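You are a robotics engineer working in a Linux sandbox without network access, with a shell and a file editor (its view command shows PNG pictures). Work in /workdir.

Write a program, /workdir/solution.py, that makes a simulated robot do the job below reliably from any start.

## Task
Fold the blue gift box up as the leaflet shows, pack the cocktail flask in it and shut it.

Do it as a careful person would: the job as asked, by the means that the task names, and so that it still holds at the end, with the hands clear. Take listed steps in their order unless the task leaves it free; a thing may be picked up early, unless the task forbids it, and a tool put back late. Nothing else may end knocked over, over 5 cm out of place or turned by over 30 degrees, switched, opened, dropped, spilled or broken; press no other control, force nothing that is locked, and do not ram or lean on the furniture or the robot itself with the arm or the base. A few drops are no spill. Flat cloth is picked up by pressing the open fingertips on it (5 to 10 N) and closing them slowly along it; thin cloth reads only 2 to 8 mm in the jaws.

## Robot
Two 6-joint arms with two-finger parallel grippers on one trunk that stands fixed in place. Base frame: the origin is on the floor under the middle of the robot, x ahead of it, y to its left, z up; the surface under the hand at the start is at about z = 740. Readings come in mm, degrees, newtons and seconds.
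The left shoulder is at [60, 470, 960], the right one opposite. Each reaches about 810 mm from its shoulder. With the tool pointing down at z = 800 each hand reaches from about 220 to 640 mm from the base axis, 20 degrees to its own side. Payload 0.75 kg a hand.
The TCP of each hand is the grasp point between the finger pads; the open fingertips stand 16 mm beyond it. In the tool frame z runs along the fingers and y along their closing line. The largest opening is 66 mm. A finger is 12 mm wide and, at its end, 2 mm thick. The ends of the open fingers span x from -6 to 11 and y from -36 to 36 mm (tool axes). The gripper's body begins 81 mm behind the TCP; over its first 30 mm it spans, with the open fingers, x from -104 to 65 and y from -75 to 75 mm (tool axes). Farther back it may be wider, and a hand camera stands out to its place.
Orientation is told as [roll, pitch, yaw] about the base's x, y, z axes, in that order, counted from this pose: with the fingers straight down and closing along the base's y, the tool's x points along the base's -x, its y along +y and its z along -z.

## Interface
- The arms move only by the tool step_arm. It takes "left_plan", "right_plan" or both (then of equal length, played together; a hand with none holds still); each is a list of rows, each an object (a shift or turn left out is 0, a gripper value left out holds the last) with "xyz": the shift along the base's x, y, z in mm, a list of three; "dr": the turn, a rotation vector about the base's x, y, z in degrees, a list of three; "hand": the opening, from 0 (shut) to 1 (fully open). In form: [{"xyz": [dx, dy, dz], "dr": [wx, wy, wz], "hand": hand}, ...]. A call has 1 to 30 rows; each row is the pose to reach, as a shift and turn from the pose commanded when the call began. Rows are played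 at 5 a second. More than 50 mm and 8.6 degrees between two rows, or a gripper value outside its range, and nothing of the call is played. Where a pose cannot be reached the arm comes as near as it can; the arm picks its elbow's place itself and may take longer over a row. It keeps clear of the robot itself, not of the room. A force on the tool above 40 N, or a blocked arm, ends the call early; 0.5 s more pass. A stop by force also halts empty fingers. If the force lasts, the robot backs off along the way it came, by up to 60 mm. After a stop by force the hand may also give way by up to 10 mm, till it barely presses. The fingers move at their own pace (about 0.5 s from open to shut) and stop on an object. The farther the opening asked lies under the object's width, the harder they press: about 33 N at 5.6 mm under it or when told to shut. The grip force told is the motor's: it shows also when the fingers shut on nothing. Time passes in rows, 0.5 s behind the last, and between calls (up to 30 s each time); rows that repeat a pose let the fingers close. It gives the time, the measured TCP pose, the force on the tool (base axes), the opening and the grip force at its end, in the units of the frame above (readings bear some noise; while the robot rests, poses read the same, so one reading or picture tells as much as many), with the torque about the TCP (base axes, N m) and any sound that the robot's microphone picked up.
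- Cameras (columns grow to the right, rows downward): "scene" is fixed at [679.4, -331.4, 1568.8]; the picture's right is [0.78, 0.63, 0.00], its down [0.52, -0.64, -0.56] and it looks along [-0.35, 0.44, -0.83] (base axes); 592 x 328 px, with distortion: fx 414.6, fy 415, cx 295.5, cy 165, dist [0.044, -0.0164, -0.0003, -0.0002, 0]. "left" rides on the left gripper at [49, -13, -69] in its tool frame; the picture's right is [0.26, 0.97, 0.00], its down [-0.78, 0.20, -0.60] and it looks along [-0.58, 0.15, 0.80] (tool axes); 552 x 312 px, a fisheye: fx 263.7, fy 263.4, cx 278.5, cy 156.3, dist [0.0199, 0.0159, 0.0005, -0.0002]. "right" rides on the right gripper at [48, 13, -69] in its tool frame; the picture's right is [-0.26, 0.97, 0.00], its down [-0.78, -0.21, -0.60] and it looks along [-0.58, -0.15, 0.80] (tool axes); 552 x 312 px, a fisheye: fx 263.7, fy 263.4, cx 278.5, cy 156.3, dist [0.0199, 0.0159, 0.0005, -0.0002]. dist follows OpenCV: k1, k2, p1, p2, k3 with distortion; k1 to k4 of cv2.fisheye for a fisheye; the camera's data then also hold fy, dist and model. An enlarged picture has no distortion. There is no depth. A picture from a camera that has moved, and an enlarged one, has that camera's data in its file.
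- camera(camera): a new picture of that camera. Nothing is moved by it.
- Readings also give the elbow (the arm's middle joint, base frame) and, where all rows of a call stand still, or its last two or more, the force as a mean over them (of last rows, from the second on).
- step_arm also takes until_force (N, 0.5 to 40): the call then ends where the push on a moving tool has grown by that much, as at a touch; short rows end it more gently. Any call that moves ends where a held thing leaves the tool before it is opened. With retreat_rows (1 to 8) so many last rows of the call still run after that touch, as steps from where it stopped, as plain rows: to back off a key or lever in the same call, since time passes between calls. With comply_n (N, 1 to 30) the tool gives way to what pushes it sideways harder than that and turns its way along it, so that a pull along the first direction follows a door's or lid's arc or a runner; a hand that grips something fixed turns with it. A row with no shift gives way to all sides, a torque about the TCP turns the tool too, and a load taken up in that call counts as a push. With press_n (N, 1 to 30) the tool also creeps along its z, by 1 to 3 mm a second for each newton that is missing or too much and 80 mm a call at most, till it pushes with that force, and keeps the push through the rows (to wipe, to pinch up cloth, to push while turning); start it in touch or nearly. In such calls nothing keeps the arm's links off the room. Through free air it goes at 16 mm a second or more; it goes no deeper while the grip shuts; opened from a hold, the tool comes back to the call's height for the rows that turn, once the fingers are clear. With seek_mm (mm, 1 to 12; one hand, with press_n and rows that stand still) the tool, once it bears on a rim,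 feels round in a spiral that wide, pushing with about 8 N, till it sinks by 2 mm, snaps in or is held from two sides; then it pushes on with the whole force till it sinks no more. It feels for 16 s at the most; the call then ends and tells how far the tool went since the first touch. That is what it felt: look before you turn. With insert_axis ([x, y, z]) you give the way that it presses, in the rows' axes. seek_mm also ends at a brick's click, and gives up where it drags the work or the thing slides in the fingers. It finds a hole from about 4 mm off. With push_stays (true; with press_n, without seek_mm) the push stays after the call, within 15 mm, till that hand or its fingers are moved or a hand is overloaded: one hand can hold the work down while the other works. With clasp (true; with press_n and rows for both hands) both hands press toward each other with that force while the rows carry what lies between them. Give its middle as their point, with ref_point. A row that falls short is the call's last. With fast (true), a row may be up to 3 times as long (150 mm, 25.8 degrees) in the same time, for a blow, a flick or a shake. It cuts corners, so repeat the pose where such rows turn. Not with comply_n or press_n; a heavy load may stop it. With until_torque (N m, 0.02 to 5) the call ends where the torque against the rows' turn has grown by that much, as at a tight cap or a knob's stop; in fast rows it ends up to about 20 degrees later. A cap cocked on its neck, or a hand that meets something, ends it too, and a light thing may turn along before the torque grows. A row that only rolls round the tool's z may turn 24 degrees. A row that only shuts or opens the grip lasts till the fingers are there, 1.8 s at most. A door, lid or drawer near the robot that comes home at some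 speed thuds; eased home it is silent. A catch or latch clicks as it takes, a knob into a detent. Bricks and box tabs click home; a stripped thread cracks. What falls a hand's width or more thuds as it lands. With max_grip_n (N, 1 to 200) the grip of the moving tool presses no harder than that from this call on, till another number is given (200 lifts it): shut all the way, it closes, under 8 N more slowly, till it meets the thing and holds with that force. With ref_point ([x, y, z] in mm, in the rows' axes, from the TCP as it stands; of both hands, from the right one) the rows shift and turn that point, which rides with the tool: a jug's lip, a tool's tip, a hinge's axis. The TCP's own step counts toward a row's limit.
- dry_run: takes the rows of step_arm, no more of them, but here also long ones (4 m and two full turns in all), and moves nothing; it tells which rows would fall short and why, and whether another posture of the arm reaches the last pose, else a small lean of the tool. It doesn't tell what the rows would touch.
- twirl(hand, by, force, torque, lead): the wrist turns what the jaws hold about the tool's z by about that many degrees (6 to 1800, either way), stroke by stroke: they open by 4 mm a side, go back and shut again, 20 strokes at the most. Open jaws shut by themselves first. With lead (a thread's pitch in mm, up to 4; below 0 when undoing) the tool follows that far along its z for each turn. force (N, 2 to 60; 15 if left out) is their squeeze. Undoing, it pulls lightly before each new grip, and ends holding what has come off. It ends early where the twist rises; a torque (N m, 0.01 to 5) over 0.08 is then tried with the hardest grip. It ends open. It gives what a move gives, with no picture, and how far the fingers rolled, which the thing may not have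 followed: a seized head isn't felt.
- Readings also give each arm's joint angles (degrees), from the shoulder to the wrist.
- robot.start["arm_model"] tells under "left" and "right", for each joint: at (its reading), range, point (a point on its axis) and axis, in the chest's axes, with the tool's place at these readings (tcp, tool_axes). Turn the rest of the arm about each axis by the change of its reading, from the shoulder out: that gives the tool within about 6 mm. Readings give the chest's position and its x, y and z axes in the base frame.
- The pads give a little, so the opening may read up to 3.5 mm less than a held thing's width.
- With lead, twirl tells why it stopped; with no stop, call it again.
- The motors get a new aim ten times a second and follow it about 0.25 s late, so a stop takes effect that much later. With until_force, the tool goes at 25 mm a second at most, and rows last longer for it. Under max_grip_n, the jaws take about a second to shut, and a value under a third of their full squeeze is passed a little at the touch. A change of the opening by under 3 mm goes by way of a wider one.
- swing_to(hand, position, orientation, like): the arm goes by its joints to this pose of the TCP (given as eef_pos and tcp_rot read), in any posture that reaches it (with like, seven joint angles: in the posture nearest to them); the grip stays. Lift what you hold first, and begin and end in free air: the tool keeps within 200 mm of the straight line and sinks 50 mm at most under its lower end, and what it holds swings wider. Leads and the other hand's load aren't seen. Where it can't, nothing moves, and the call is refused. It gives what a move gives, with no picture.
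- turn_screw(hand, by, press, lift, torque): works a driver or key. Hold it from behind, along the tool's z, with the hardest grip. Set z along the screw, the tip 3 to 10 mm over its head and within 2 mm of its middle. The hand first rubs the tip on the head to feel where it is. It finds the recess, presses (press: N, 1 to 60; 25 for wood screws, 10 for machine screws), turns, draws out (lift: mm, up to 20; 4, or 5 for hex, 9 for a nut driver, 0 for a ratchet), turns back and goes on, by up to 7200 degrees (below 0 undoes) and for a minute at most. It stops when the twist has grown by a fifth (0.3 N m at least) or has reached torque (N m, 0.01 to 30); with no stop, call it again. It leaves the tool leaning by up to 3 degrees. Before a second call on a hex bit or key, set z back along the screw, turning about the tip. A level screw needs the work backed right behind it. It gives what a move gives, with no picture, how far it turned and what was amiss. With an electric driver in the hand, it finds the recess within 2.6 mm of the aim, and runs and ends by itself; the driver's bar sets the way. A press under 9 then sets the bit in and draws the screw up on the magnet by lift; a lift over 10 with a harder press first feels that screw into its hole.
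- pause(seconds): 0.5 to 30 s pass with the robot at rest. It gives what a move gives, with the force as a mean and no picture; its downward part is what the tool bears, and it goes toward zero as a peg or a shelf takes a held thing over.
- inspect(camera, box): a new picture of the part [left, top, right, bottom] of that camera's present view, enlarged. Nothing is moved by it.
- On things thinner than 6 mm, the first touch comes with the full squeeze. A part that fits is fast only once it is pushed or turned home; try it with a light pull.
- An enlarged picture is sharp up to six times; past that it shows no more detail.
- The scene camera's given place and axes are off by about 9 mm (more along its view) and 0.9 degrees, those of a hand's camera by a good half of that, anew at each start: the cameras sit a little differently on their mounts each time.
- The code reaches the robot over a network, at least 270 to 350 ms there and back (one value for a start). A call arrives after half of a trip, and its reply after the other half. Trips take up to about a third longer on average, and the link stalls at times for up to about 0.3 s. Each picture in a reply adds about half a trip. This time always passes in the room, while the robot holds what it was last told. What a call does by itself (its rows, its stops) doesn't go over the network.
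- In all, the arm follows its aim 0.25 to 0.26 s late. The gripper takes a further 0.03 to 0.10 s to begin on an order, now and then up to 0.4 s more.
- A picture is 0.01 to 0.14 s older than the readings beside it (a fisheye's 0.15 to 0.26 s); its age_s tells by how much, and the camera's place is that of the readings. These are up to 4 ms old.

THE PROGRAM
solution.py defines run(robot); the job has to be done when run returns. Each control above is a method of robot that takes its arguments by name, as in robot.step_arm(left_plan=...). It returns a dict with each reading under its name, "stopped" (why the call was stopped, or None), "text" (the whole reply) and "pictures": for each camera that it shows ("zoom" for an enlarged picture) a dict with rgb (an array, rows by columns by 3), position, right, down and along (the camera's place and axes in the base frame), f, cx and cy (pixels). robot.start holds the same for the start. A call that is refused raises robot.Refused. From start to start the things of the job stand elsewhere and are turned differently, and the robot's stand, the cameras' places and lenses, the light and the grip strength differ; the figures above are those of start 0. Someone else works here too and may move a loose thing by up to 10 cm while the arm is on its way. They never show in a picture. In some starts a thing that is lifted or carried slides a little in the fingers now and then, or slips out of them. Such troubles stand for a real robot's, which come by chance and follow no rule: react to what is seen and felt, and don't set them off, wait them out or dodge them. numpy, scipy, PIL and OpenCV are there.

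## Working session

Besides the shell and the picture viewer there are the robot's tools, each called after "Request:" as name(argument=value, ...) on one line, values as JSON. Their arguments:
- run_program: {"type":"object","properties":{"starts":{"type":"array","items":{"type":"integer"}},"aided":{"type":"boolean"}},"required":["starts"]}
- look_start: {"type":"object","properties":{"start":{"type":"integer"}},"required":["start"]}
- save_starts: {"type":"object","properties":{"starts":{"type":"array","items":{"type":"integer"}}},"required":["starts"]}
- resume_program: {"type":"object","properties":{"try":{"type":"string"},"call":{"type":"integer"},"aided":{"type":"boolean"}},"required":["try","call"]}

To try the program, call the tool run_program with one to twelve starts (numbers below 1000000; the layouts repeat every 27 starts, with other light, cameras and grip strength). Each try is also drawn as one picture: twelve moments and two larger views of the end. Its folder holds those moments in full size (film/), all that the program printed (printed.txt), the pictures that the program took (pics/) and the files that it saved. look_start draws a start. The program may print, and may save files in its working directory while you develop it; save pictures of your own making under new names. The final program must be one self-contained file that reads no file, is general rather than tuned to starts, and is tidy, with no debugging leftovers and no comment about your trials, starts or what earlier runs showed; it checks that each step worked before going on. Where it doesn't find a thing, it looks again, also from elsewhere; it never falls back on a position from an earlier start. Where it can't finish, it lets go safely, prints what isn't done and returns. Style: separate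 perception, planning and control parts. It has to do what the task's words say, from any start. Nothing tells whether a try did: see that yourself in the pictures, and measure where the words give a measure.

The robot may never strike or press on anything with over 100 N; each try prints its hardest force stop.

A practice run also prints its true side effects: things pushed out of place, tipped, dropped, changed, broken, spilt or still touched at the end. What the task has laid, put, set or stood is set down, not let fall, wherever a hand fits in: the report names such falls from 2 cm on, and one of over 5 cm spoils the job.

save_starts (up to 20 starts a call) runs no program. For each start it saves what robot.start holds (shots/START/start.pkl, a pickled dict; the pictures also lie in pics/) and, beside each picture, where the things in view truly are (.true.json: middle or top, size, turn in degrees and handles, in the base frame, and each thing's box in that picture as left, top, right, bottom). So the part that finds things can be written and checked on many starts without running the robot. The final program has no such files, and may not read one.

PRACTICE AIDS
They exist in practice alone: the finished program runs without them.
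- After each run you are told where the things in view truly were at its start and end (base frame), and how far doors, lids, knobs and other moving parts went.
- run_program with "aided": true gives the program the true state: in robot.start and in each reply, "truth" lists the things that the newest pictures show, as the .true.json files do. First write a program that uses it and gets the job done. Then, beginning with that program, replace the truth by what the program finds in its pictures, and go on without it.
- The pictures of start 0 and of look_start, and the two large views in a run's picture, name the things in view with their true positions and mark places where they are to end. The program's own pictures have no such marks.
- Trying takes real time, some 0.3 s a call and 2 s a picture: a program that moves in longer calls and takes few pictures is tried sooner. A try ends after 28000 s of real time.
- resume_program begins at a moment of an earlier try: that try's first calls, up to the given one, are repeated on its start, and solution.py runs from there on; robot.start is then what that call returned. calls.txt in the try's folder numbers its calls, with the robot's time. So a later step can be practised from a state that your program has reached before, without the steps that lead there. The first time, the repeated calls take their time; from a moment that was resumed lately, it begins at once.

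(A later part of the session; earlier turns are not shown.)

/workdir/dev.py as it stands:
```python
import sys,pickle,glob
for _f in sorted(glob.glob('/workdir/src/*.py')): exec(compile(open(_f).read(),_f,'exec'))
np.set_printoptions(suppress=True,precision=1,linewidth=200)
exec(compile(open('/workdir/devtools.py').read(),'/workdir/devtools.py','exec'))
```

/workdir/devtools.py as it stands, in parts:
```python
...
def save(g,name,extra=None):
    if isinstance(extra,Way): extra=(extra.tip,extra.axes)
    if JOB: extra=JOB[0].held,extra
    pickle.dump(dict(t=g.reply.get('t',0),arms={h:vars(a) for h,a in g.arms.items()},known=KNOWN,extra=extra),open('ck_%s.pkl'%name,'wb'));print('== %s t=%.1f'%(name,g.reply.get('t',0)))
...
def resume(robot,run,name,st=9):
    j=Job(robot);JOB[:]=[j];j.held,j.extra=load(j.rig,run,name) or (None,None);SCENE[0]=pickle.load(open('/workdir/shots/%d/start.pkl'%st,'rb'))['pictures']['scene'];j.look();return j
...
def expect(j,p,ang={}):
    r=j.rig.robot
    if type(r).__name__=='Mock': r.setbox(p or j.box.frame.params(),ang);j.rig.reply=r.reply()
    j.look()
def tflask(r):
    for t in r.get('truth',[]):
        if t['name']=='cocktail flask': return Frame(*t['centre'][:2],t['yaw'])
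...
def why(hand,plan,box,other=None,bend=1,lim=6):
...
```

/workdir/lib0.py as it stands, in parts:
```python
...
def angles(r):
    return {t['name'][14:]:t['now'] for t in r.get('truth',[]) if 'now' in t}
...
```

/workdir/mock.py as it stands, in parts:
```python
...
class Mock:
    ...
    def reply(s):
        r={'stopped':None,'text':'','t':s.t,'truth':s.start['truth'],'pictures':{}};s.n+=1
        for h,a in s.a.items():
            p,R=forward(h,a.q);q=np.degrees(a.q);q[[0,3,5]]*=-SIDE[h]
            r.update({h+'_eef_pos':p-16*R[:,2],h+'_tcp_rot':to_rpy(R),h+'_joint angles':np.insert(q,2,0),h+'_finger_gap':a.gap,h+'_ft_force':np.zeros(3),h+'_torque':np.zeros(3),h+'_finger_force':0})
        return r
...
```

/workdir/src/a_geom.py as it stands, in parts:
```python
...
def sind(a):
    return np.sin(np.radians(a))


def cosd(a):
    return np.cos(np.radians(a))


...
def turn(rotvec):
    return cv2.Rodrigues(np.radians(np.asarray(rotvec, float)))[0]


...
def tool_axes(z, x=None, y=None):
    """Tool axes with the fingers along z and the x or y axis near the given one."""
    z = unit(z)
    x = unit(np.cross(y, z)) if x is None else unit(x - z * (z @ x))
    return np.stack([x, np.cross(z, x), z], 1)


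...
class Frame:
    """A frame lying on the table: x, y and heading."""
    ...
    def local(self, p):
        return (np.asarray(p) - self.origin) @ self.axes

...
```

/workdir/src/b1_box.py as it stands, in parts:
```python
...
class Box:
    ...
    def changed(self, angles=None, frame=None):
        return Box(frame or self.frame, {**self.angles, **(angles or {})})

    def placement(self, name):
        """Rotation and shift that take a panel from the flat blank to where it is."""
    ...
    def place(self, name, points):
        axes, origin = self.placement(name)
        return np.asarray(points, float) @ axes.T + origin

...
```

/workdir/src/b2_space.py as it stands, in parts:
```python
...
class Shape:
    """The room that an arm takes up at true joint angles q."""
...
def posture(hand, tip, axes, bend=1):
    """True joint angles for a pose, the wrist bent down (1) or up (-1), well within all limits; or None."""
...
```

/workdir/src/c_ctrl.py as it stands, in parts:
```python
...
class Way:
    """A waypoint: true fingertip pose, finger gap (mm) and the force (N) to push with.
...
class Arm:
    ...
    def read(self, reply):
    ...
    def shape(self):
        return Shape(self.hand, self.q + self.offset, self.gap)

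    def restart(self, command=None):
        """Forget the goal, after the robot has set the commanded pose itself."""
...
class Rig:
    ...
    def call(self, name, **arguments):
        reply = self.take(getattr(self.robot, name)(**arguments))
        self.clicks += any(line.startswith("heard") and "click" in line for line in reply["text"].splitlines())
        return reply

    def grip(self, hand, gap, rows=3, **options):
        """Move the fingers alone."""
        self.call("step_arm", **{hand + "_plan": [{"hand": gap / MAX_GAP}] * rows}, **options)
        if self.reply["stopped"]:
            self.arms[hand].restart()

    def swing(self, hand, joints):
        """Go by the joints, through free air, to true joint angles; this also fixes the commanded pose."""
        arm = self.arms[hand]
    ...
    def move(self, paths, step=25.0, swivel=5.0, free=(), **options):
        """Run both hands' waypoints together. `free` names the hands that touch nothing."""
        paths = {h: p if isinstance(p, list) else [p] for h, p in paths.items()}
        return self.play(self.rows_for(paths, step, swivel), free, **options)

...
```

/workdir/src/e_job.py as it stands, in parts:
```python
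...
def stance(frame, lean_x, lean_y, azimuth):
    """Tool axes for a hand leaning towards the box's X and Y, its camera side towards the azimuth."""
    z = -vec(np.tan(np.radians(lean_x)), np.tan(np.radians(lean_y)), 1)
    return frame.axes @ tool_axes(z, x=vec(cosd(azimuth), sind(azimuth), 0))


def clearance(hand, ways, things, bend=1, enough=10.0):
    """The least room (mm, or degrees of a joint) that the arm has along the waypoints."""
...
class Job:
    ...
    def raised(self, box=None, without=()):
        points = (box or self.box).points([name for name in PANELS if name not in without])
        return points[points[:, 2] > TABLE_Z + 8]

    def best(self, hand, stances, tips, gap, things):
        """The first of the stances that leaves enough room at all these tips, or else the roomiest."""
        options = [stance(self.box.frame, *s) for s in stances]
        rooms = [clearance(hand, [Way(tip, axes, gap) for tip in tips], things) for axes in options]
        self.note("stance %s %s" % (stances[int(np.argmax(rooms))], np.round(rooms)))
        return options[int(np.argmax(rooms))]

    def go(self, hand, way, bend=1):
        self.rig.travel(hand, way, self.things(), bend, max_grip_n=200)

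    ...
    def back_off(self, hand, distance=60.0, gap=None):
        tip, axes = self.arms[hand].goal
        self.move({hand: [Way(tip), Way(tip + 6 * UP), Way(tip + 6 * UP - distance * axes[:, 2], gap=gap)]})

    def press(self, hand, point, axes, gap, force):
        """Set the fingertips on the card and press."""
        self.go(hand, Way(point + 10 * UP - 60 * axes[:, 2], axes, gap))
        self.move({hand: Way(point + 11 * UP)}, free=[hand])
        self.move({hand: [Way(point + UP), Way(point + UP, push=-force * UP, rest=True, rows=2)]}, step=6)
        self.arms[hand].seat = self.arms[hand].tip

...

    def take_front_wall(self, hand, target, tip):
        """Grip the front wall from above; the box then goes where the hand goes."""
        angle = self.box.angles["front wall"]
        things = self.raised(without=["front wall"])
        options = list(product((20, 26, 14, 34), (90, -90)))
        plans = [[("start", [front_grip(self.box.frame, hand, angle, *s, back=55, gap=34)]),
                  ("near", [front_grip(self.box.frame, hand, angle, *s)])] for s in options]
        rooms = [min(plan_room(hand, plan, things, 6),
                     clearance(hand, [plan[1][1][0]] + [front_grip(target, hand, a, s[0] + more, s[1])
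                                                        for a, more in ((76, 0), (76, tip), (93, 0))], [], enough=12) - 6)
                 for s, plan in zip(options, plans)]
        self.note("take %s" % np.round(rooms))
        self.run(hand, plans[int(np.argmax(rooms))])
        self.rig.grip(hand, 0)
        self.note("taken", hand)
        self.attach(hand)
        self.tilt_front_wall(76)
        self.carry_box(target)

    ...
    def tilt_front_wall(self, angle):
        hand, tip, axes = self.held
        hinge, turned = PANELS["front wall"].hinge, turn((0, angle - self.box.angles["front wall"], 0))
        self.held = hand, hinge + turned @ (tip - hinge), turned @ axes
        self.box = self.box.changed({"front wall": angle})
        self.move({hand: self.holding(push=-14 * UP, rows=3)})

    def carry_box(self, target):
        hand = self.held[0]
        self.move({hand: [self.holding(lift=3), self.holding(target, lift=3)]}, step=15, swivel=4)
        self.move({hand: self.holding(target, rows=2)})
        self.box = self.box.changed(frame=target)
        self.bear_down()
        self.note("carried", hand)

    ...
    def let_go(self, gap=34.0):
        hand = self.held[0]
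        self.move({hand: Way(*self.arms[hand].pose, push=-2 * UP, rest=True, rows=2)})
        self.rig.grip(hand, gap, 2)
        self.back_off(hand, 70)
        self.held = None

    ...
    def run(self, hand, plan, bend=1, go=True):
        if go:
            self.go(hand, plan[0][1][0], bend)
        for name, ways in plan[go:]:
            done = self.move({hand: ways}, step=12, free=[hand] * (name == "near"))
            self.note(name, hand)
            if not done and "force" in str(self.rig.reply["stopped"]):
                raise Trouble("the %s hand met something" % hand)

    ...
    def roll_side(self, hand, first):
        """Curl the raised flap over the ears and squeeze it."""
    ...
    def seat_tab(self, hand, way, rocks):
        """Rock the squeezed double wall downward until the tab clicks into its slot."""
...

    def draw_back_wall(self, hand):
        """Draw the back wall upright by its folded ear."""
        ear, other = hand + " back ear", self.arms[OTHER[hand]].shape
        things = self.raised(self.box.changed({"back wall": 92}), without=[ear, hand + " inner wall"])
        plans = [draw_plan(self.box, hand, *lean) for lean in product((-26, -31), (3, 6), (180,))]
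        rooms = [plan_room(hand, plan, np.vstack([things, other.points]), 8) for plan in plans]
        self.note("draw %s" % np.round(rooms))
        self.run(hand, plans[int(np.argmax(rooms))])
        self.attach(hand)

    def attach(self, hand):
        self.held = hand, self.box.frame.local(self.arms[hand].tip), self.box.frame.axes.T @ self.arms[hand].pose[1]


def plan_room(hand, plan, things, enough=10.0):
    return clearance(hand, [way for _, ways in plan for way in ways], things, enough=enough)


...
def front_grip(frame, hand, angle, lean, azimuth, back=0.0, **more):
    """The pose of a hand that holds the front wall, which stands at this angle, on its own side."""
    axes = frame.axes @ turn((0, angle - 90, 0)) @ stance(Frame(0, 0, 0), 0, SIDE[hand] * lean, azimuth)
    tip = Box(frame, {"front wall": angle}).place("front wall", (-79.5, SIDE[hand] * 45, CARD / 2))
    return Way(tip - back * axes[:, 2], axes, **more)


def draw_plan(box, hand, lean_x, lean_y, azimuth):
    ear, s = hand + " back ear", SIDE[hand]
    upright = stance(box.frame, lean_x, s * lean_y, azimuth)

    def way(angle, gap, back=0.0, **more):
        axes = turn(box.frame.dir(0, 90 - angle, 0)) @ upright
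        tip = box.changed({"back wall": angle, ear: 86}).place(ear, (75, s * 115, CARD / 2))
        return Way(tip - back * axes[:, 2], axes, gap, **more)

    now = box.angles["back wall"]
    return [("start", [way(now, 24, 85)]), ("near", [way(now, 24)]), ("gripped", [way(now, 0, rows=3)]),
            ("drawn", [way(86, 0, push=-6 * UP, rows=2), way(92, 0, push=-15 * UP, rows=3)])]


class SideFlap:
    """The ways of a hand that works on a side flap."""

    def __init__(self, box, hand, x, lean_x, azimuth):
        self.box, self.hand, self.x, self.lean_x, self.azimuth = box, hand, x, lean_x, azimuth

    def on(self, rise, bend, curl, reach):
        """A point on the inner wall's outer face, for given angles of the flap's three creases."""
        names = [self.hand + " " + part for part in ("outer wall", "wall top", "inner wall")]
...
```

Request:
resume_program(try="060_start9", call=82, aided=true)

```text
start 9: the program crashed; ended at 419 s after 84 calls; force stops 1, the hardest at 40 N; side effects: w box front is still touched; w box left back ear is still touched; picture: runs/061_start9/film.png
truly, at the start (base frame, mm): blue gift box middle [314.0, 98.0, 741.0], turned -86.0 degrees; cocktail flask middle [482.0, -138.0, 752.0], turned -127.0 degrees; blue gift box inside top [318.0, 98.0, 743.0], turned -86.0 degrees; blue gift box right inner wall middle [324.0, -73.0, 741.0], turned to 0.0 degrees (shut 90.0, open 0.0); blue gift box right wall top middle [322.0, -45.0, 741.0], turned to -0.0 degrees (shut 90.0, open 0.0); blue gift box right outer wall middle [321.0, -16.0, 741.0], turned to -0.0 degrees (shut 90.0, open 0.0); blue gift box left outer wall middle [307.0, 212.0, 741.0], turned to -0.0 degrees (shut 90.0,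 open 0.0); blue gift box right back ear middle [396.0, -5.0, 741.0], turned to 0.0 degrees (shut 90.0, open 0.0); blue gift box back wall middle [391.0, 102.0, 741.0], turned to -0.0 degrees (shut 90.0, open 0.0); blue gift box left back ear middle [382.0, 209.0, 741.0], turned to 0.0 degrees (shut 90.0, open 0.0); blue gift box left wall top middle [305.0, 240.0, 741.0], turned to -0.0 degrees (shut 90.0, open 0.0); blue gift box front wall middle [237.0, 93.0, 741.0], turned to 0.0 degrees (shut 90.0, open 0.0); blue gift box left front ear middle [231.0, 200.0, 741.0], turned to -0.0 degrees (shut 90.0, open 0.0); blue gift box right front ear middle [245.0, -14.0, 741.0], turned to -0.0 degrees (shut 90.0, open 0.0); blue gift box left inner wall middle [303.0, 268.0, 741.0], turned to 0.0 degrees (shut 90.0, open 0.0); blue gift box lid middle [466.0, 107.0, 741.0], turned to -0.0 degrees (shut 90.0, open 0.0)
truly, at the end (base frame, mm): blue gift box middle [434.0, 76.0, 741.0], turned -71.0 degrees; cocktail flask middle [594.0, -107.0, 752.0], turned -146.0 degrees; blue gift box left back ear middle [432.0, 171.0, 765.0], turned to 76.8 degrees (shut 90.0, open 0.0); blue gift box left outer wall middle [397.0, 184.0, 744.0], turned to 4.8 degrees (shut 90.0, open 0.0); blue gift box left front ear middle [376.0, 147.0, 768.0], turned to 87.0 degrees (shut 90.0, open 0.0); blue gift box right front ear middle [431.0, -15.0, 768.0], turned to 89.8 degrees (shut 90.0, open 0.0); blue gift box left wall top middle [388.0, 210.0, 748.0], turned to 31.4 degrees (shut 90.0, open 0.0); blue gift box right inner wall middle [454.0, 18.0, 808.0], turned to 22.8 degrees (shut 90.0, open 0.0); blue gift box right wall top middle [462.0, -5.0, 795.0], turned to 42.3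 degrees (shut 90.0, open 0.0); blue gift box left inner wall middle [382.0, 228.0, 769.0], turned to 13.9 degrees (shut 90.0, open 0.0); blue gift box left lid wing middle [450.0, 182.0, 843.0], turned to 0.4 degrees (shut 90.0, open 0.0); blue gift box right outer wall middle [462.0, -7.0, 767.0], turned to 90.4 degrees (shut 90.0, open 0.0); blue gift box front wall middle [382.0, 58.0, 767.0], turned to 83.3 degrees (shut 90.0, open 0.0); blue gift box right back ear middle [488.0, 5.0, 765.0], turned to 89.8 degrees (shut 90.0, open 0.0); blue gift box back wall middle [482.0, 92.0, 767.0], turned to 91.9 degrees (shut 90.0, open 0.0); blue gift box right lid wing middle [513.0, 2.0, 843.0], turned to -3.0 degrees (shut 90.0, open 0.0)
truly, parts that move: blue gift box right inner wall turns from 90 (shut) to 0 (open) degrees: 0 at the start, 0 to 38.8 on the way, 22.8 at the end; blue gift box right wall top turns from 90 (shut) to 0 (open) degrees: -0 at the start, -0 to 61.3 on the way, 42.3 at the end; blue gift box right outer wall turns from 90 (shut) to 0 (open) degrees: -0 at the start, -0.5 to 95.9 on the way, 90.4 at the end; blue gift box left outer wall turns from 90 (shut) to 0 (open) degrees: -0 at the start, -1.6 to 94.3 on the way, 4.8 at the end; blue gift box right back ear turns from 90 (shut) to 0 (open) degrees: 0 at the start, -3 to 134.6 on the way, 89.8 at the end; blue gift box back wall turns from 90 (shut) to 0 (open) degrees: -0 at the start, -0 to 136.6 on the way, 91.9 at the end; blue gift box left back ear turns from 90 (shut) to 0 (open) degrees: 0 at the start, -68.7 to 126.6 on the way, 76.8 at the end; blue gift box left wall top turns from 90 (shut) to 0 (open) degrees: -0 at the start, -0 to 65.9 on the way, 31.4 at the end
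w=5 row=89 rwt=6 
curl [-12.8 -39.4  98.8] e[1.9 1.7 1.1] 0.9 F[ -5. -11.   5.] g66.1 rbe=110 rfe=110 riw=12 row=96 rwt=31 box 401 70 741 h0 t0 
curl [-13.1 -30.4  75.4] e[1.5 2.8 1.1] 1.5 F[ 1. -2.  7.] g65.5 bw=72 rbe=111 riw=39 row=95 rwt=61 
wait [-12.9 -29.7  75.1] e[1.6 3.4 0.8] 1.4 F[-1. -1.  2.] g65.8 bw=73 
loose [ -11.3 -117.    88.9] e[4.  0.3 0.2] 1.1 F[ 6.  7. -6.] g66.1 rbe=78 rfe=85 riw=19 row=53 rwt=32 box 401 70 742 h0 t0 
away [ -12.2 -169.4  115.8] e[ 3.1 -0.   1.2] 0.8 F[ 7.  5. -5.] g66.1 
== raisedright t=389.1
side [ -6.  -1. -99. -99.]  
near [ -10.3 -169.5   40.8] e[-0.3  0.7 -1.2] 0.2 F[-4. -5.  4.] g26.0 
draw [-8. -1. -8. -1.]  fw=83 liw=14 low=44 lwt=33 row=52 box 401 71 741 h0 t0 
near [30.8 87.4 33.1] e[1.  0.8 0.2] 0.4 F[-5.  5.  2.] g24.1 low=40 lwt=31 
gripped [30.1 87.2 33.3] e[ 2.6 -0.1  0.4] 0.3 F[-3.  3.  2.] g2.5 lbe=82 row=51 box 417 67 742 h9 t0 
drawn [22.3 88.6 24. ] e[1.4 2.7 0.1] 0.9 F[ 4. -2. 12.] g2.5 bw=91 lbe=79 low=9 row=49 box 418 67 746 h11 t3 
up again [-53.3 -77.6  55.3] e[-0.4 -4.2 -0.8] 0.5 F[-11. -11.   7.] g25.8 bw=92 lbe=78 low=7 rbe=90 rfe=90 riw=20 row=90 rwt=39 box 424 67 746 h14 t3 
bend [-53.6 -77.1  49.1] e[ 3.5 -8.3 -4.5] 1.0 F[-12. -13.   9.] g25.5 fw=82 low=5 riw=24 rwt=42 box 426 69 741 h16 t0 
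bend [-53.8 -77.1  51.8] e[ 4.4 -8.7  1.8] 1.8 F[-14. -15.  19.] g24.6 fw=83 box 427 70 741 h16 t0 
bend [-53.4 -76.6  53.9] e[  7.6 -10.1   9.9] 2.1 F[-19. -19.  24.] g23.5 lbe=77 riw=25 row=91 box 429 72 741 h17 t0 
down [-53.4 -76.5  55.4] e[ 11.1 -11.7  16.7] 2.9 F[-21. -20.  26.] g23.0 fw=84 rfe=91 rwt=43 box 431 74 741 h18 t0 
down [-54.6 -77.7  55.9] e[0. 0. 0.] 0.0 F[5. 6. 3.] g25.8 rfe=90 riw=24 row=90 box 434 76 741 h19 t0 stopped in row 2 (right hand): the force on the tool passed its limit at 40 N (the readings are from after the stop); the commanded pose is now the measured one
Traceback (most recent call last):
  File "solution.py", line 11, in run
    w=j.roll_side(R,True);save(g,'shutr',w)
  File "/workdir/src/e_job.py", line 262, in roll_side
    self.run(hand, plan[2:], go=False)
    ~~~~~~~~^^^^^^^^^^^^^^^^^^^^^^^^^^
  File "/workdir/src/e_job.py", line 233, in run
    raise Trouble("the %s hand met something" % hand)
<run_path>.Trouble: the right hand met something
```

```bash
cd /workdir && cut -c1-190 runs/061_start9/printed.txt | head -60; cat runs/061_start9/calls.txt | tail -14 | cut -c1-100
```

```text
take [ 3.  3. -4. -4.  2.  6. -3. -3.]  bw=79 fw=83 lbe=-34 lfe=-3 box 430 100 742 h-10 t0 
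near [-51.4 -45.9  29.3] e[ 3.3 -0.9 -0. ] 0.3 F[ -6. -13.   3.] g33.9 
taken [-56.  -45.5  29.5] e[ 3.5 -0.5  0.2] 0.3 F[-3. -8.  3.] g2.0 box 434 100 742 h-10 t0 
carried [-59.5 -45.7  28.2] e[-0.8 -0.1 -1.1] 0.8 F[ 5. 11. 21.] g2.2 bw=78 fw=75 box 413 96 742 h-2 t0 
== takenleft t=248.3
ear [10. 10. 10.]  
near [-79.  120.4  15.9] e[ 0.5 -0.3 -1.1] 0.4 F[-5.  3.  4.] g0.0 box 413 95 742 h-2 t0 
half [-23.3 102.4  17. ] e[1.7 0.2 0. ] 0.7 F[-6.  3.  3.] g0.0 lfe=61 
in [-31.4  63.2  15. ] e[-4.1 -2.6 -2. ] 0.6 F[ 7. -1. -5.] g0.0 lfe=151 
held [-31.3  63.4  15.2] e[-4.2 -2.4 -1.8] 0.6 F[ 3. -1. -3.] g0.0 lfe=150 
off [-17.6 140.9  51.2] e[ 1.2 -1.1 -0.5] 0.2 F[ 7. -3. -6.] g0.0 lfe=87 
ear [ 6.  9. 10.]  
near [100.8 112.5  16.7] e[-0.8 -1.4 -0.3] 0.2 F[-6.  2.  4.] g0.0 
half [21.7 99.8 14.6] e[-2.8 -1.8 -2.4] 0.5 F[ 7. -1. -7.] g0.0 bw=80 fw=74 lbe=72 
in [26.9 64.7 16.2] e[ 0.2 -0.7 -0.8] 0.2 F[-6.  3.  4.] g0.0 bw=75 lbe=126 
held [27.6 64.3 16.7] e[ 0.8 -1.3 -0.3] 0.4 F[-1.  1.  0.] g0.0 bw=74 lbe=127 box 413 94 742 h-2 t0 
off [ 18.8 146.4  47. ] e[-0.7 -0.1 -0.5] 0.1 F[ 7. -2. -7.] g0.0 lbe=73 
== earsleft t=287.8
side [ 7.  8. -1.  0.]  
tipped [-59.7 -46.5  45.5] e[-1.1 -0.1 -1.7] 0.8 F[ 6. 12. -5.] g2.0 row=2 box 415 94 761 h-1 t7 
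near [ -8.1 194.5  37. ] e[-0.2 -0.3 -1. ] 0.2 F[-6.  1.  4.] g66.1 box 414 93 761 h-1 t7 
under [-10.  151.3  35.6] e[-0.4  0.4 -0.4] 0.3 F[-4.  2.  4.] g66.1 
lifted [ -9.9 145.8  50.1] e[-1.2  1.  -1.9] 0.2 F[ 5. -1. -8.] g66.1 fw=77 liw=6 low=13 lwt=7 row=0 box 414 94 742 h-2 t1 
half [ -9.1 119.3  92.2] e[ 0.  -0.5  2.1] 0.4 F[ 0.  2. -7.] g66.1 fw=76 low=46 lwt=8 
up [ -9.7  64.5 111.1] e[0.1 0.9 2.1] 0.2 F[-3.  4.  2.] g66.1 bw=72 lbe=88 lfe=88 low=86 lwt=7 
curl [-10.4  37.1 102.1] e[-0.4 -3.3  4.4] 0.8 F[-2.  5.  5.] g66.1 lbe=104 lfe=109 liw=13 low=94 lwt=29 
curl [-12.5  29.6  76.2] e[-1.7 -3.   1.9] 0.8 F[ 2. -0.  6.] g65.5 lbe=103 lfe=101 liw=33 low=92 lwt=64 box 414 94 742 h-2 t0 
wait [-12.9  29.6  75.6] e[-2.2 -2.7  1.3] 0.6 F[1. 0. 4.] g65.8 lbe=102 lfe=100 liw=34 low=91 lwt=66 
loose [-11.8 117.   87.6] e[-2.2  0.4 -1.1] 0.4 F[1. 0. 3.] g66.1 lbe=73 lfe=87 liw=16 low=50 lwt=35 
away [ -9.9 169.3 115.6] e[-0.8  0.7  1.1] 0.4 F[ 6. -2. -6.] g66.1 
== raisedleft t=311.3
take [  -3.   -3. -105. -105.   -4.   -4. -105.    1.]  box 414 94 741 h-1 t0 
near [-59.5  46.4  26.9] e[-1.1  1.3 -1.7] 0.5 F[-3.  4.  4.] g33.9 low=45 
taken [-57.1  46.   26.6] e[ 0.3  0.7 -2. ] 0.5 F[-3.  2.  2.] g2.0 fw=74 box 413 94 742 h-1 t0 
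carried [-57.9  46.7  25.9] e[-2.6 -1.1 -0.8] 1.8 F[ 1. -2. 16.] g2.0 fw=73 box 402 67 742 h-1 t0 
== takenright t=332.6
ear [10.  1. 10.]  
near [ -81.1 -123.1   15.6] e[-2.1 -3.  -1.4] 0.6 F[-4. -5.  4.] g0.0 box 402 67 742 h-1 t1 
half [ -24.3 -104.    15. ] e[ 1.7 -2.1 -2. ] 0.6 F[-7. -7.  4.] g0.0 rfe=62 box 402 68 742 h-1 t1 
in [-32.1 -66.8  12.9] e[-3.9 -1.2 -4.1] 0.6 F[-5. -8.  3.] g0.0 rfe=146 
held [-31.8 -66.4  13.3] e[-3.7 -0.7 -3.7] 0.6 F[-0. -1. -0.] g0.0 
off [ -18.1 -141.7   50. ] e[ 1.8  0.3 -1.6] 0.4 F[ 7.  6. -6.] g0.0 rfe=85 
ear [ 7. 10. 10.]  
near [  78.  -120.3   16.1] e[-1.  -0.2 -0.9] 0.5 F[-6. -5.  4.] g0.0 fw=72 rbe=2 box 402 68 742 h-1 t0 
half [ 25.4 -97.7  19. ] e[-0.6  3.8  2. ] 1.1 F[ 1. -0.  0.] g0.0 bw=78 lbe=74 rbe=75 
in [ 28.5 -66.3  15.7] e[ 0.3 -1.1 -1.3] 0.1 F[-7. -7.  5.] g0.0 bw=76 lbe=73 rbe=133 
held [ 29.4 -65.8  16.1] e[ 1.4 -0.3 -0.9] 0.3 F[-2. -1. -1.] g0.0 bw=74 lwt=34 rbe=135 box 402 69 742 h-1 t0 
off [  17.8 -144.8   46.4] e[-0.   1.7 -0.2] 0.2 F[ 6.  6. -7.] g0.0 rbe=78 
== earsright t=365.1
side [  8.   7. -99. -99.]  
tipped [-56.1  45.5  33.1] e[-1.8  0.5 -0.8] 0.3 F[ 0. -1.  5.] g2.0 fw=75 box 398 70 757 h-1 t10 
near [ -16.5 -197.3   37.1] e[-4.4  0.6 -0.9] 0.4 F[-4. -4.  3.] g66.1 
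under [ -14.2 -154.5   33.6] e[-2.2 -0.3 -2.4] 0.4 F[-4. -5.  4.] g66.1 
lifted [ -15.8 -145.7   48.4] e[-0.9 -0.5 -3.6] 0.3 F[-1. -2. -8.] g66.1 riw=6 row=12 rwt=7 box 401 70 743 h0 t2 
half [ -15.3 -118.6   88.9] e[ 0.2  1.8 -1.2] 0.5 F[-1. -2. -7.] g66.1 fw=74 row=46 box 401 70 742 h0 t0 
up [-13.  -63.2 108.3] e[ 2.   0.8 -0.7] 0.9 F[-5. -8.  3.] g66.1 rbe=89 rfe=89 riw=5 row=89 rwt=6 
curl [-12.8 -39.4  98.8] e[1.9 1.7 1.1] 0.9 F[ -5. -11.   5.] g66.1 rbe=110 rfe=110 riw=12 row=96 rwt=31 box 401 70 741 h0 t0 
curl [-13.1 -30.4  75.4] e[1.5 2.8 1.1] 1.5 F[ 1. -2.  7.] g65.5 bw=72 rbe=111 riw=39 row=95 rwt=61 
wait [-12.9 -29.7  75.1] e[1.6 3.4 0.8] 1.4 F[-1. -1.  2.] g65.8 bw=73 
loose [ -11.3 -117.    88.9] e[4.  0.3 0.2] 1.1 F[ 6.  7. -6.] g66.1 rbe=78 rfe=85 riw=19 row=53 rwt=32 box 401 70 742 h0 t0 
153 394.2 s step_arm
154 395.4 s step_arm
155 396.9 s step_arm
156 398.8 s step_arm
157 402.8 s step_arm
158 405.3 s step_arm
159 406.8 s step_arm
160 408.9 s step_arm
161 411.9 s step_arm
162 413.3 s step_arm
163 414.8 s step_arm
164 416.0 s step_arm
165 417.3 s step_arm
166 418.4 s step_arm
```

View /workdir/runs/061_start9/film.png

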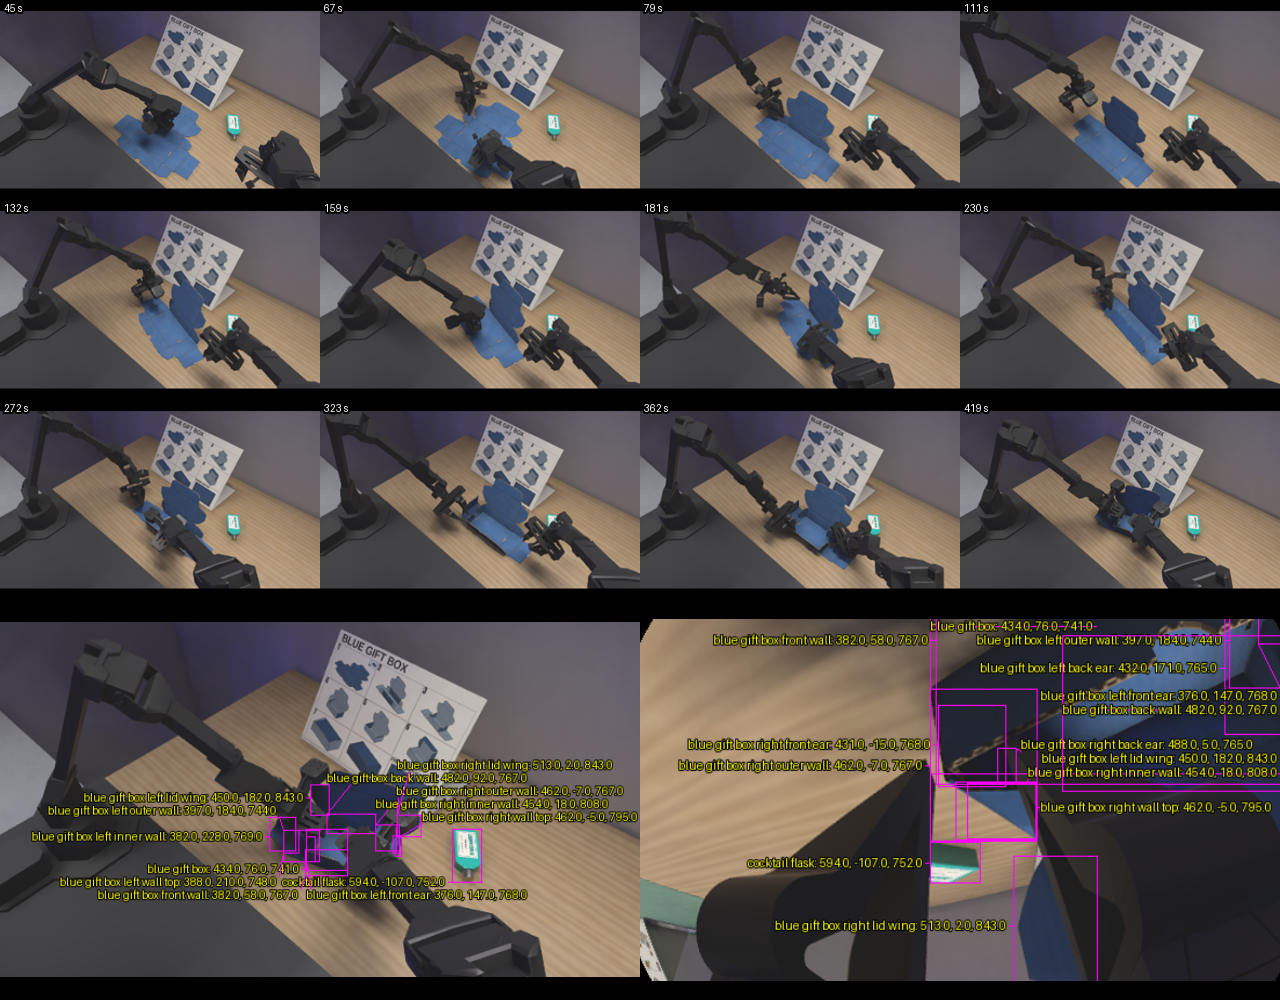

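```bash
cd /workdir
python - <<'E'
import re
s=open('src/e_job.py').read()
a=s.index('    def draw_back_wall(');b=s.index('    def attach(')
s=s[:a]+'''    def choose(self, hand, plans, things, enough=8.0, bends=(1,)):
        """The first plan that leaves enough room, or else the roomiest, and the wrist's bend for it."""
        things = np.vstack([things, self.arms[OTHER[hand]].shape.points])
        options = list(product(bends, plans))
        rooms = [plan_room(hand, plan, things, enough, bend) for bend, plan in options]
        self.note("rooms %s" % np.round(rooms))
        return options[int(np.argmax(rooms))][::-1]

    def draw_back_wall(self, hand):
        """Draw the back wall upright by the lid's wing."""
        things = self.raised(without=["lid", "tuck flap", hand + " lid wing"])
        plans = [draw_plan(self.box, hand, *option) for option in product((40, 50, 30), (1, -1))]
        self.run(hand, *self.choose(hand, plans, things))
        self.attach(hand)

    def pack_flask(self, hand, flask):
        """Take the flask across its width and lay it in the box, the hand leaning away from the lid."""
        things = self.raised(without=[name for name in PANELS if "lid" not in name and "tuck" not in name])
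        options = [(pick_plan(flask, lean, flip), pack_plan(self.box, lean, flip, heading))
                   for lean, heading in ((-20, 90), (20, -90), (-30, 90), (30, -90)) for flip in (0, 180)]
        other = self.arms[OTHER[hand]].shape.points
        rooms = [min(plan_room(hand, pick, self.raised(), 12), plan_room(hand, pack, other, 12),
                     plan_room(hand, pack[:1], things, 12)) for pick, pack in options]
        self.note("flask %s" % np.round(rooms))
        pick, pack = options[int(np.argmax(rooms))]
        self.run(hand, pick)
        self.run(hand, pack)

    def fold_wing(self, hand):
        """Push a wing of the lid round with the fingertips, well past the right angle."""
        plans = [wing_plan(self.box, hand, *option) for option in product((45, 38, 52), (180, 0))]
        self.run(hand, *self.choose(hand, plans, self.raised(without=[hand + " lid wing"])))

    def fold_tuck(self, hand):
        plans = [tuck_plan(self.box, hand, *option) for option in product((30, 42, 18), (1, -1))]
        self.run(hand, *self.choose(hand, plans, self.raised(without=["tuck flap"]), bends=(1, -1)))

    def shut_lid(self, hand):
        holder = OTHER[hand]
        point = self.box.frame(-5, SIDE[holder] * 86, 54.5)
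        self.press(holder, point, self.best(holder, [(0, SIDE[holder] * 40, a) for a in (90, -90)], [point], 44,
                                            self.raised(without=[n for n in PANELS if n.startswith(holder)])), 44, 18)
        self.note("pressed", holder)
        plans = [lid_plan(self.box, hand, *option) for option in product((25, 15, 35), (1, -1))]
        self.run(hand, *self.choose(hand, plans, self.raised(without=["lid", "tuck flap", "front wall"])))
        self.back_off(holder)

'''+s[b:]
s=s.replace('''def plan_room(hand, plan, things, enough=10.0):
    return clearance(hand, [way for _, ways in plan for way in ways], things, enough=enough)''','''def plan_room(hand, plan, things, enough=10.0, bend=1):
    return clearance(hand, [way for _, ways in plan if isinstance(ways, list) for way in ways], things, bend, enough)''')
s=s.replace('''            done = self.move({hand: ways}, step=12, free=[hand] * (name == "near"))
''','''            if isinstance(ways, list):
                done = self.move({hand: ways}, step=12, free=[hand] * (name == "near"))
            else:
                done = self.rig.grip(hand, ways)
''')
a=s.index('def draw_plan(');b=s.index('class SideFlap')
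s=s[:a]+'''def panel_grip(box, name, x, y, slant, flip, back=0.0, **more):
    """A grip across a panel at (x, y) of the flat blank, the hand coming from the lid's end and from that side."""
    axes, origin = box.placement(name)
    z = -vec(cosd(slant), np.sign(y) * sind(slant), 0)
    return Way(axes @ (vec(x, y, CARD / 2) - back * z) + origin, axes @ tool_axes(z, y=flip * UP), **more)


def draw_plan(box, hand, slant, flip):
    def way(angle, **more):
        return panel_grip(box.changed({"back wall": angle}), "lid", 170, SIDE[hand] * 80, slant, flip, **more)

    now = box.angles["back wall"]
    return [("start", [way(now, back=70, gap=40)]), ("near", [way(now)]), ("gripped", 0),
            ("drawn", [way(86, rows=3), way(93, push=-3 * UP, rows=2), way(92, push=-10 * UP, rows=3)])]


FLASK_GRIP = -10.0


def pick_plan(flask, lean, flip):
    def way(z, gap=None):
        return Way(flask(FLASK_GRIP, 0, z), stance(flask, lean, 0, flip), gap)

    return [("start", [way(70, MAX_GAP)]), ("near", [way(30)]), ("down", [way(8)]), ("gripped", 0), ("up", [way(90)])]


def pack_plan(box, lean, flip, heading):
    level = stance(Frame(0, 0, heading), lean, 0, flip)

    def way(x, z, tilt, **more):
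        return Way(box.frame(x, FLASK_GRIP * sind(heading), z), box.frame.axes @ turn((0, -tilt, 0)) @ level, **more)

    return [("start", [way(-25, 95, 18)]), ("near", [way(-10, 72, 18)]), ("in", [way(-2, 50, 16), way(2, 34, 13)]),
            ("down", [way(4, 17, 10, rows=3)]), ("free", 59),
            ("out", [way(3, 34, 12), way(0, 52, 16), way(-10, 72, 18), way(-35, 110, 18)])]


def wing_plan(box, hand, lean, azimuth, peak=152.0):
    s, frame = SIDE[hand], box.frame
    hinge = frame.local(box.place("lid", (140, s * 77.3, CARD / 2)))

    def way(x, y, angle, back=0.0, **more):
        axes = stance(frame, np.interp(angle, (0, 150), (4, -32)), s * lean, azimuth)
        return Way(frame(hinge + vec(-x, s * y, 0)) - back * axes[:, 2], axes, 0, **more)

    def on_wing(angle, **more):
        c, n = cosd(angle), sind(angle)
        return way(31 * n - 5 * c + 4 * c * min(angle / 30, 1), 31 * c + 5 * n, angle, push=2.5 * frame.dir(-c, -s * n, 0), **more)

    return [("start", [way(-20, 32, 0, back=45)]), ("near", [way(-20, 32, 0)]),
            ("half", [on_wing(a) for a in (0, 20, 40, 60, 75)]),
            ("in", [on_wing(a) for a in np.linspace(90, peak, 7)]), ("held", [on_wing(peak, rest=True, rows=20)]),
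            ("off", [on_wing(a) for a in (peak - 20, 110)] + [way(32, 22, 90), way(32, 22, 90, back=45)])]


def tuck_plan(box, hand, slant, flip, peak=108.0):
    def way(lid, tuck, **more):
        return panel_grip(box.changed({"lid": lid, "tuck flap": tuck}), "tuck flap", 216, SIDE[hand] * 12, slant, flip, **more)

    now = box.angles["lid"]
    return [("start", [way(now, 0, back=80, gap=44)]), ("near", [way(now, 0)]), ("gripped", 0),
            ("half", [way(now + (-12 - now) * a / 60, a) for a in (15, 30, 45, 60)]),
            ("folded", [way(-12, a) for a in np.linspace(72, peak, 4)] + [way(-12, peak, rows=8)]),
            ("back", [way(-8, 90), way(-4, 72), way(-2, 56)]), ("free", 26), ("off", [way(-2, 56, back=60)])]


def lid_plan(box, hand, slant, flip):
    """One finger shuts the lid while the other, round the corner, holds the tuck flap in."""
    s, frame = SIDE[hand], box.frame

    def corner(lid, tuck):
        state = box.changed({"lid": lid, "tuck flap": tuck})
        return state.place("lid", (177, 0, -0.5)), state.place("tuck flap", (228, 0, -0.5))

    def way(lid, lean, span, back=0.0, **more):
        axes = frame.axes @ turn((0, lean, 0)) @ tool_axes(-vec(0, s * sind(slant), cosd(slant)), y=vec(flip, 0, 0))
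        across = frame.dir(-cosd(lean), 0, sind(lean))
        corner_of_tip = 5.5 * sind(slant) * frame.dir(sind(lean), 0, cosd(lean))
        return Way(corner(lid, 0)[0] + across * span / 2 + corner_of_tip - back * axes[:, 2], axes, **more)

    def squeezed(lid, tuck, **more):
        upper, lower = (frame.local(p) for p in corner(lid, tuck))
        return way(lid, np.degrees(np.arctan2(lower[2] - upper[2], upper[0] - lower[0])), span(tuck), **more)

    def span(tuck):
        return np.linalg.norm(np.subtract(*corner(0, tuck)))

    now, down = box.angles["lid"], frame.dir(0, 0, -2)
    return [("start", [way(now - 4, 15, 66, back=75, gap=66)]), ("near", [way(now - 4, 15, 66)]),
            ("leaning", [way(a, 18, 66, push=frame.dir(-2, 0, 0)) for a in (10, 22, 34)]),
            ("touch", [way(40, 16, 56, gap=56, push=down), squeezed(42, 62, gap=span(62), push=down, rows=2)]),
            ("squeeze", [squeezed(46, 88, gap=span(88), push=down, rows=2)]),
            ("squeeze", [squeezed(52, 116, gap=span(116), push=down, rows=3)]),
            ("entered", [squeezed(a, 116, push=down) for a in (58, 64, 68, 71)]),
            ("loose", [way(71, -24, 44, gap=44, push=down, rows=2)]),
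            ("shut", [way(74, -5, 44, push=down), way(82, 8, 44, push=2 * down), way(90, 12, 44, push=5 * down, rows=3)]),
            ("held", [way(90, 12, 44, push=5 * down, rest=True, rows=28)]),
            ("off", [way(86, 12, 44, rows=3), way(86, 12, 44, back=70)])]


'''+s[b:]
s=s.replace('''    def take_front_wall(self, hand, target, tip):''','''    def take_front_wall(self, hand, target, tip, leans=(20, 26, 14, 34), tilt=76):''').replace('options = list(product((20, 26, 14, 34), (90, -90)))','options = list(product(leans, (90, -90)))').replace('''        self.tilt_front_wall(76)
''','''        self.tilt_front_wall(tilt)
''').replace('((76, 0), (76, tip), (93, 0))','((tilt, 0), (tilt, tip), (93, 0))')
open('src/e_job.py','w').write(s)
s=open('src/c_ctrl.py').read()
s=s.replace('''            self.arms[hand].restart()

    def swing''','''            self.arms[hand].restart()
        return not self.reply["stopped"]

    def swing''')
open('src/c_ctrl.py','w').write(s)
E
cat > solution.py <<'E'
exec(open('/workdir/dev.py').read())
ROCK=((6,0),(14,10),(14,-6),(18,0),(20,10),(20,-8),(24,0),(24,12),(26,0))
def locked(h): return {h+' outer wall':90,h+' wall top':85,h+' inner wall':95,h+' front ear':90,h+' back ear':90,'back wall':87,'front wall':87}
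def run(robot):
    j=resume(robot,'061','raisedright');g=j.rig
    expect(j,(401,70,0),{'back wall':73,'front wall':74,**{h+' '+k:v for h in HANDS for k,v in {'front ear':85,'back ear':75,'outer wall':50,'wall top':34,'inner wall':16}.items()}})
    w=j.roll_side(R,True);save(g,'shutr',w)
    if not j.seat_tab(R,w,ROCK) and type(robot).__name__!='Mock': return
    expect(j,None,locked(R))
    j.let_go(34);j.look();j.attach(R);j.carry_box(Frame(400,85,0));expect(j,(400,85,0));save(g,'right')
    w=j.roll_side(L,False);save(g,'shutl',w)
    if not j.seat_tab(L,w,ROCK) and type(robot).__name__!='Mock': return
    expect(j,None,locked(L))
    j.let_go(24);j.go(R,Way(j.box.frame(-20,-220,130),stance(j.box.frame,0,-30,180)));j.look();j.attach(L);j.let_go(24);j.look();save(g,'left')
    P=(420,45,0)
    j.take_front_wall(L,Frame(*P),0,(38,32,44),88);expect(j,P);save(g,'tray')
    j.pack_flask(R,Frame(594,-107,-146));j.look();save(g,'packed');print(tflask(g.reply) and j.box.frame.local(tflask(g.reply).origin))
    j.fold_wing(R);expect(j,None,{'right lid wing':88});save(g,'wingr')
    j.let_go();j.look();j.take_front_wall(R,Frame(*P),0,(32,38,26),88);expect(j,P);save(g,'swap')
    j.fold_wing(L);expect(j,None,{'left lid wing':88});save(g,'wingl')
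    j.fold_tuck(L);expect(j,None,{'tuck flap':56});save(g,'tuck')
    j.let_go();j.look();j.shut_lid(L);g.call('pause',seconds=10);j.note('end')
E
python mock.py 9 2>&1 | grep -E "^(rooms|flask|stance|side|take |ear|MOCK|==|Trace|.*Error|.*Trouble|  File)" | cut -c1-150
```

```text
side [ -7.  -1. -99. -99.]  bw=73 fw=74 lbe=75 lfe=85 liw=16 low=50 lwt=34 rbe=75 rfe=85 riw=16 row=50 rwt=34 box 401 70 741 h0 t0 
rooms [8. 8. 8. 8. 8. 8.]  
== shutr t=30.6
== right t=54.8
side [ -7.  -1. -99. -99.]  box 400 85 741 h0 t0 
== shutl t=73.4
== left t=100.1
take [-5. -5. -2. -2. -4. -4.]  lbe=90 lfe=90 liw=95 low=90 lwt=85 
== tray t=114.0
flask [-99. -99. -17. -99. -99. -99. -17. -99.]  box 420 45 741 h0 t0 
== packed t=137.5
rooms [  0. -99. -99. -99.   8.   4.]  
== wingr t=156.7
take [-2. -2. -5. -5. -1. -1.]  rlw=88 
== swap t=174.1
rooms [  8.   4. -99. -99.   8.   8.]  
== wingl t=192.7
rooms [-99. -99. -99. -99. -99. -13. -99. -99. -99.  -7. -99. -99.]  llw=88 
== tuck t=219.6
stance (0, -40, 90) [10. 10.]  tf=56 
rooms [  2. -99. -99. -99. -99. -99.]  
MOCK done: 142 calls 274 s
```

```bash
cd /workdir && cat > tmp/w1.py <<'E'
exec(open('/workdir/dev.py').read())
def locked(h): return {h+' outer wall':90,h+' wall top':88,h+' inner wall':92,h+' front ear':90,h+' back ear':90,'back wall':88,'front wall':88}
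b=Box(Frame(420,45,0),{**locked(L),**locked(R)})
def sh(h,w): return Shape(h,posture(h,w.tip,w.axes),0)
for az in (90,-90):
    p=[('s',[front_grip(b.frame,L,88,32,az,back=55,gap=34)]),('n',[front_grip(b.frame,L,88,32,az)])];print('take',az);why(L,p,b)
for az in (90,-90):
  o=sh(L,front_grip(b.frame,L,88,38,az))
  print('flask',az);why(R,pack_plan(b,20,0,-90),b,o)
why(R,pick_plan(Frame(594,-107,-146),20,0),b,o)
b=b.changed({'left lid wing':88,'right lid wing':88})
o=sh(R,front_grip(b.frame,R,88,30,90))
print('tuck');why(L,tuck_plan(b,L,42,-1),b,o,-1)
print('tuck');why(L,tuck_plan(b,L,18,-1),b,o,1)
for P in product((420,450),(45,90,130),(-25,0,25)):
    bb=b.changed(frame=Frame(*P));o=sh(R,front_grip(bb.frame,R,88,30,90)) if posture(R,*(lambda w:(w.tip,w.axes))(front_grip(bb.frame,R,88,30,90))) is not None else o
    print(P,[round(plan_room(L,tuck_plan(bb,L,g,f),o.points,10,be)) for be in (1,-1) for f in (1,-1) for g in (0,15,30,45,60)],[round(plan_room(L,lid_plan(bb,L,g,f),[],10)) for f in (1,-1) for g in (5,15,25,35)])
E
python tmp/w1.py
```

```text
take 90
s {}
n {'fw': 0, 'lfe': 3, 'low': 4, 'lwt': -1, 'liw': -1}
take -90
s {}
n {'fw': 0, 'lfe': 3, 'low': 4, 'lwt': -1, 'liw': -1}
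flask 90
start {'arm': -3}
near {'arm': -19}
in {'arm': -13}
in {'l': 0, 'tf': 4, 'arm': -15}
down {'l': -8, 'arm': -19}Traceback (most recent call last):
  File "/workdir/tmp/w1.py", line 9, in <module>
    print('flask',az);why(R,pack_plan(b,20,0,-90),b,o)
                      ~~~^^^^^^^^^^^^^^^^^^^^^^^^^^^^^
  File "/workdir/devtools.py", line 87, in why
    for w in ways:
             ^^^^
TypeError: 'int' object is not iterable
```

```bash
cd /workdir && sed -i 's/        for w in ways:/        for w in ways if isinstance(ways,list) else []:/' devtools.py && python tmp/w1.py | tail -n +12
```

```text
down {'l': -8, 'arm': -19}
out {'l': -2, 'tf': 1, 'arm': -14}
out {'arm': -14}
out {'arm': -19}
out {}
flask -90
start {}
near {}
in {}
in {'l': 0, 'tf': 4}
down {'l': -8, 'arm': -4}
out {'l': -2, 'tf': 1}
out {}
out {}
out {}
start {}
near {}
down {'j': 5}
up {}
tuck
start {}
near {'tf': 0}
half {'tf': -2}
half {'l': 6, 'tf': -5}
half {'l': 5, 'tf': -9}
half {'l': 3, 'tf': -7, 'j': 4}
folded {'l': -1, 'tf': -4}
folded {'l': -1, 'tf': -3, 'llw': 5}
folded {'l': 1, 'tf': -1, 'llw': -3}
folded {'l': -1, 'tf': -3, 'llw': -7}
folded {'l': -1, 'tf': -3, 'llw': -7}
back {'l': -1, 'tf': -1, 'llw': 1}
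back {'l': 2, 'tf': 2}
back {'l': 6, 'tf': 2}
off {}
tuck
start {}
near {'tf': 1}
half {'tf': -2}
half {'tf': -5}
half {'tf': -6}
half {'l': 4, 'tf': -3}
folded {'l': 1, 'tf': -2}
folded {'l': 0, 'tf': -3}
folded {'l': 0, 'tf': 0, 'arm': -4}
folded {'l': -1, 'tf': -1, 'arm': -8}
folded {'l': -1, 'tf': -1, 'arm': -8}
back {'l': -1, 'tf': -1, 'arm': 3}
back {'l': 5, 'tf': 3}
back {'tf': 3}
off {}
(420, 45, -25) [-99, -99, -99, 10, 10, -99, -99, -99, -99, -99, -99, -99, -99, -99, -99, -99, -99, -99, 9, 10] [-99, -99, -99, -99, -99, -99, -99, -99]
(420, 45, 0) [-99, -99, -99, -99, 10, -99, -12, -99, -99, -99, -99, -99, -99, -99, -99, -99, -99, -99, 8, 10] [-99, -99, 2, -99, -99, -99, -99, -99]
(420, 45, 25) [-99, -99, -99, -99, -99, -99, -12, 10, -99, -99, -99, -99, -99, -99, -99, -99, -99, -99, -99, 10] [-99, 10, 10, 5, -99, -99, -99, -99]
(420, 90, -25) [-99, -99, 3, 10, 10, -99, -99, -99, -99, -99, -99, -99, -99, -99, -99, -99, -99, 5, 10, 10] [-99, -99, -99, -99, -99, -99, -99, 7]
(420, 90, 0) [-99, -99, -99, -99, 10, -99, -12, -99, -99, -99, -99, -99, -99, -99, -99, -99, -99, -99, 10, 10] [-99, 10, -99, -99, -99, -99, -99, -99]
(420, 90, 25) [-99, -99, -99, -99, -99, -16, -12, 10, -99, -99, -99, -99, -99, -99, -99, -99, -99, -99, -99, 10] [10, 10, 10, 1, -99, -99, -99, -99]
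(420, 130, -25) [-99, -99, 8, 10, 10, -99, -99, -99, -99, -99, -99, -99, -99, -99, -99, -99, -99, 8, 9, 7] [-99, -99, -99, -99, -99, -99, 10, 10]
(420, 130, 0) [-99, -99, -99, -99, 10, -16, -12, -99, -99, -99, -99, -99, -99, -99, -99, -99, -99, -99, 10, 10] [10, 8, -99, -99, -99, -99, -99, -99]
(420, 130, 25) [-99, -99, -99, -99, -99, -16, -12, 9, -99, -99, -99, -99, -99, -99, -99, -99, -99, -99, -99, 10] [10, 10, 10, -99, -99, -99, -99, -99]
(450, 45, -25) [-99, -99, -99, -99, -99, -99, -99, -99, -99, -99, -99, -99, -99, -99, -99, -99, -99, -99, -99, -99] [-99, -99, -99, -99, -99, -99, -99, -99]
(450, 45, 0) [-99, -99, -99, -99, 10, -99, -99, -99, -99, -99, -99, -99, -99, -99, -99, -99, -99, -99, 8, 10] [-99, -99, 1, -99, -99, -99, -99, -99]
(450, 45, 25) [-99, -99, -99, -99, -99, -99, -12, 10, -99, -99, -99, -99, -99, -99, -99, -99, -99, -99, -99, 10] [-99, 10, 10, 6, -99, -99, -99, -99]
(450, 90, -25) [-99, -99, -99, 6, 10, -99, -99, -99, -99, -99, -99, -99, -99, -99, -99, -99, -99, -99, -99, 4] [-99, -99, -99, -99, -99, -99, -99, -99]
(450, 90, 0) [-99, -99, -99, -99, 10, -99, -12, -99, -99, -99, -99, -99, -99, -99, -99, -99, -99, -99, 10, 10] [-99, -99, -99, -99, -99, -99, -99, -99]
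(450, 90, 25) [-99, -99, -99, -99, -99, -99, -12, 10, -99, -99, -99, -99, -99, -99, -99, -99, -99, -99, -99, 10] [4, 10, 10, 1, -99, -99, -99, -99]
(450, 130, -25) [-99, -99, 8, 10, 10, -99, -99, -99, -99, -99, -99, -99, -99, -99, -99, -99, -99, -99, 3, -99] [-99, -99, -99, -99, -99, -99, -99, -99]
(450, 130, 0) [-99, -99, -99, -99, 10, -99, -12, -99, -99, -99, -99, -99, -99, -99, -99, -99, -99, -99, 10, 10] [-99, 7, -99, -99, -99, -99, -99, 0]
(450, 130, 25) [-99, -99, -99, -99, -99, -23, -19, -11, -99, -99, -99, -99, -99, -99, -99, -99, -99, -99, -99, 10] [10, 10, 10, -99, -99, -99, -99, -99]
```

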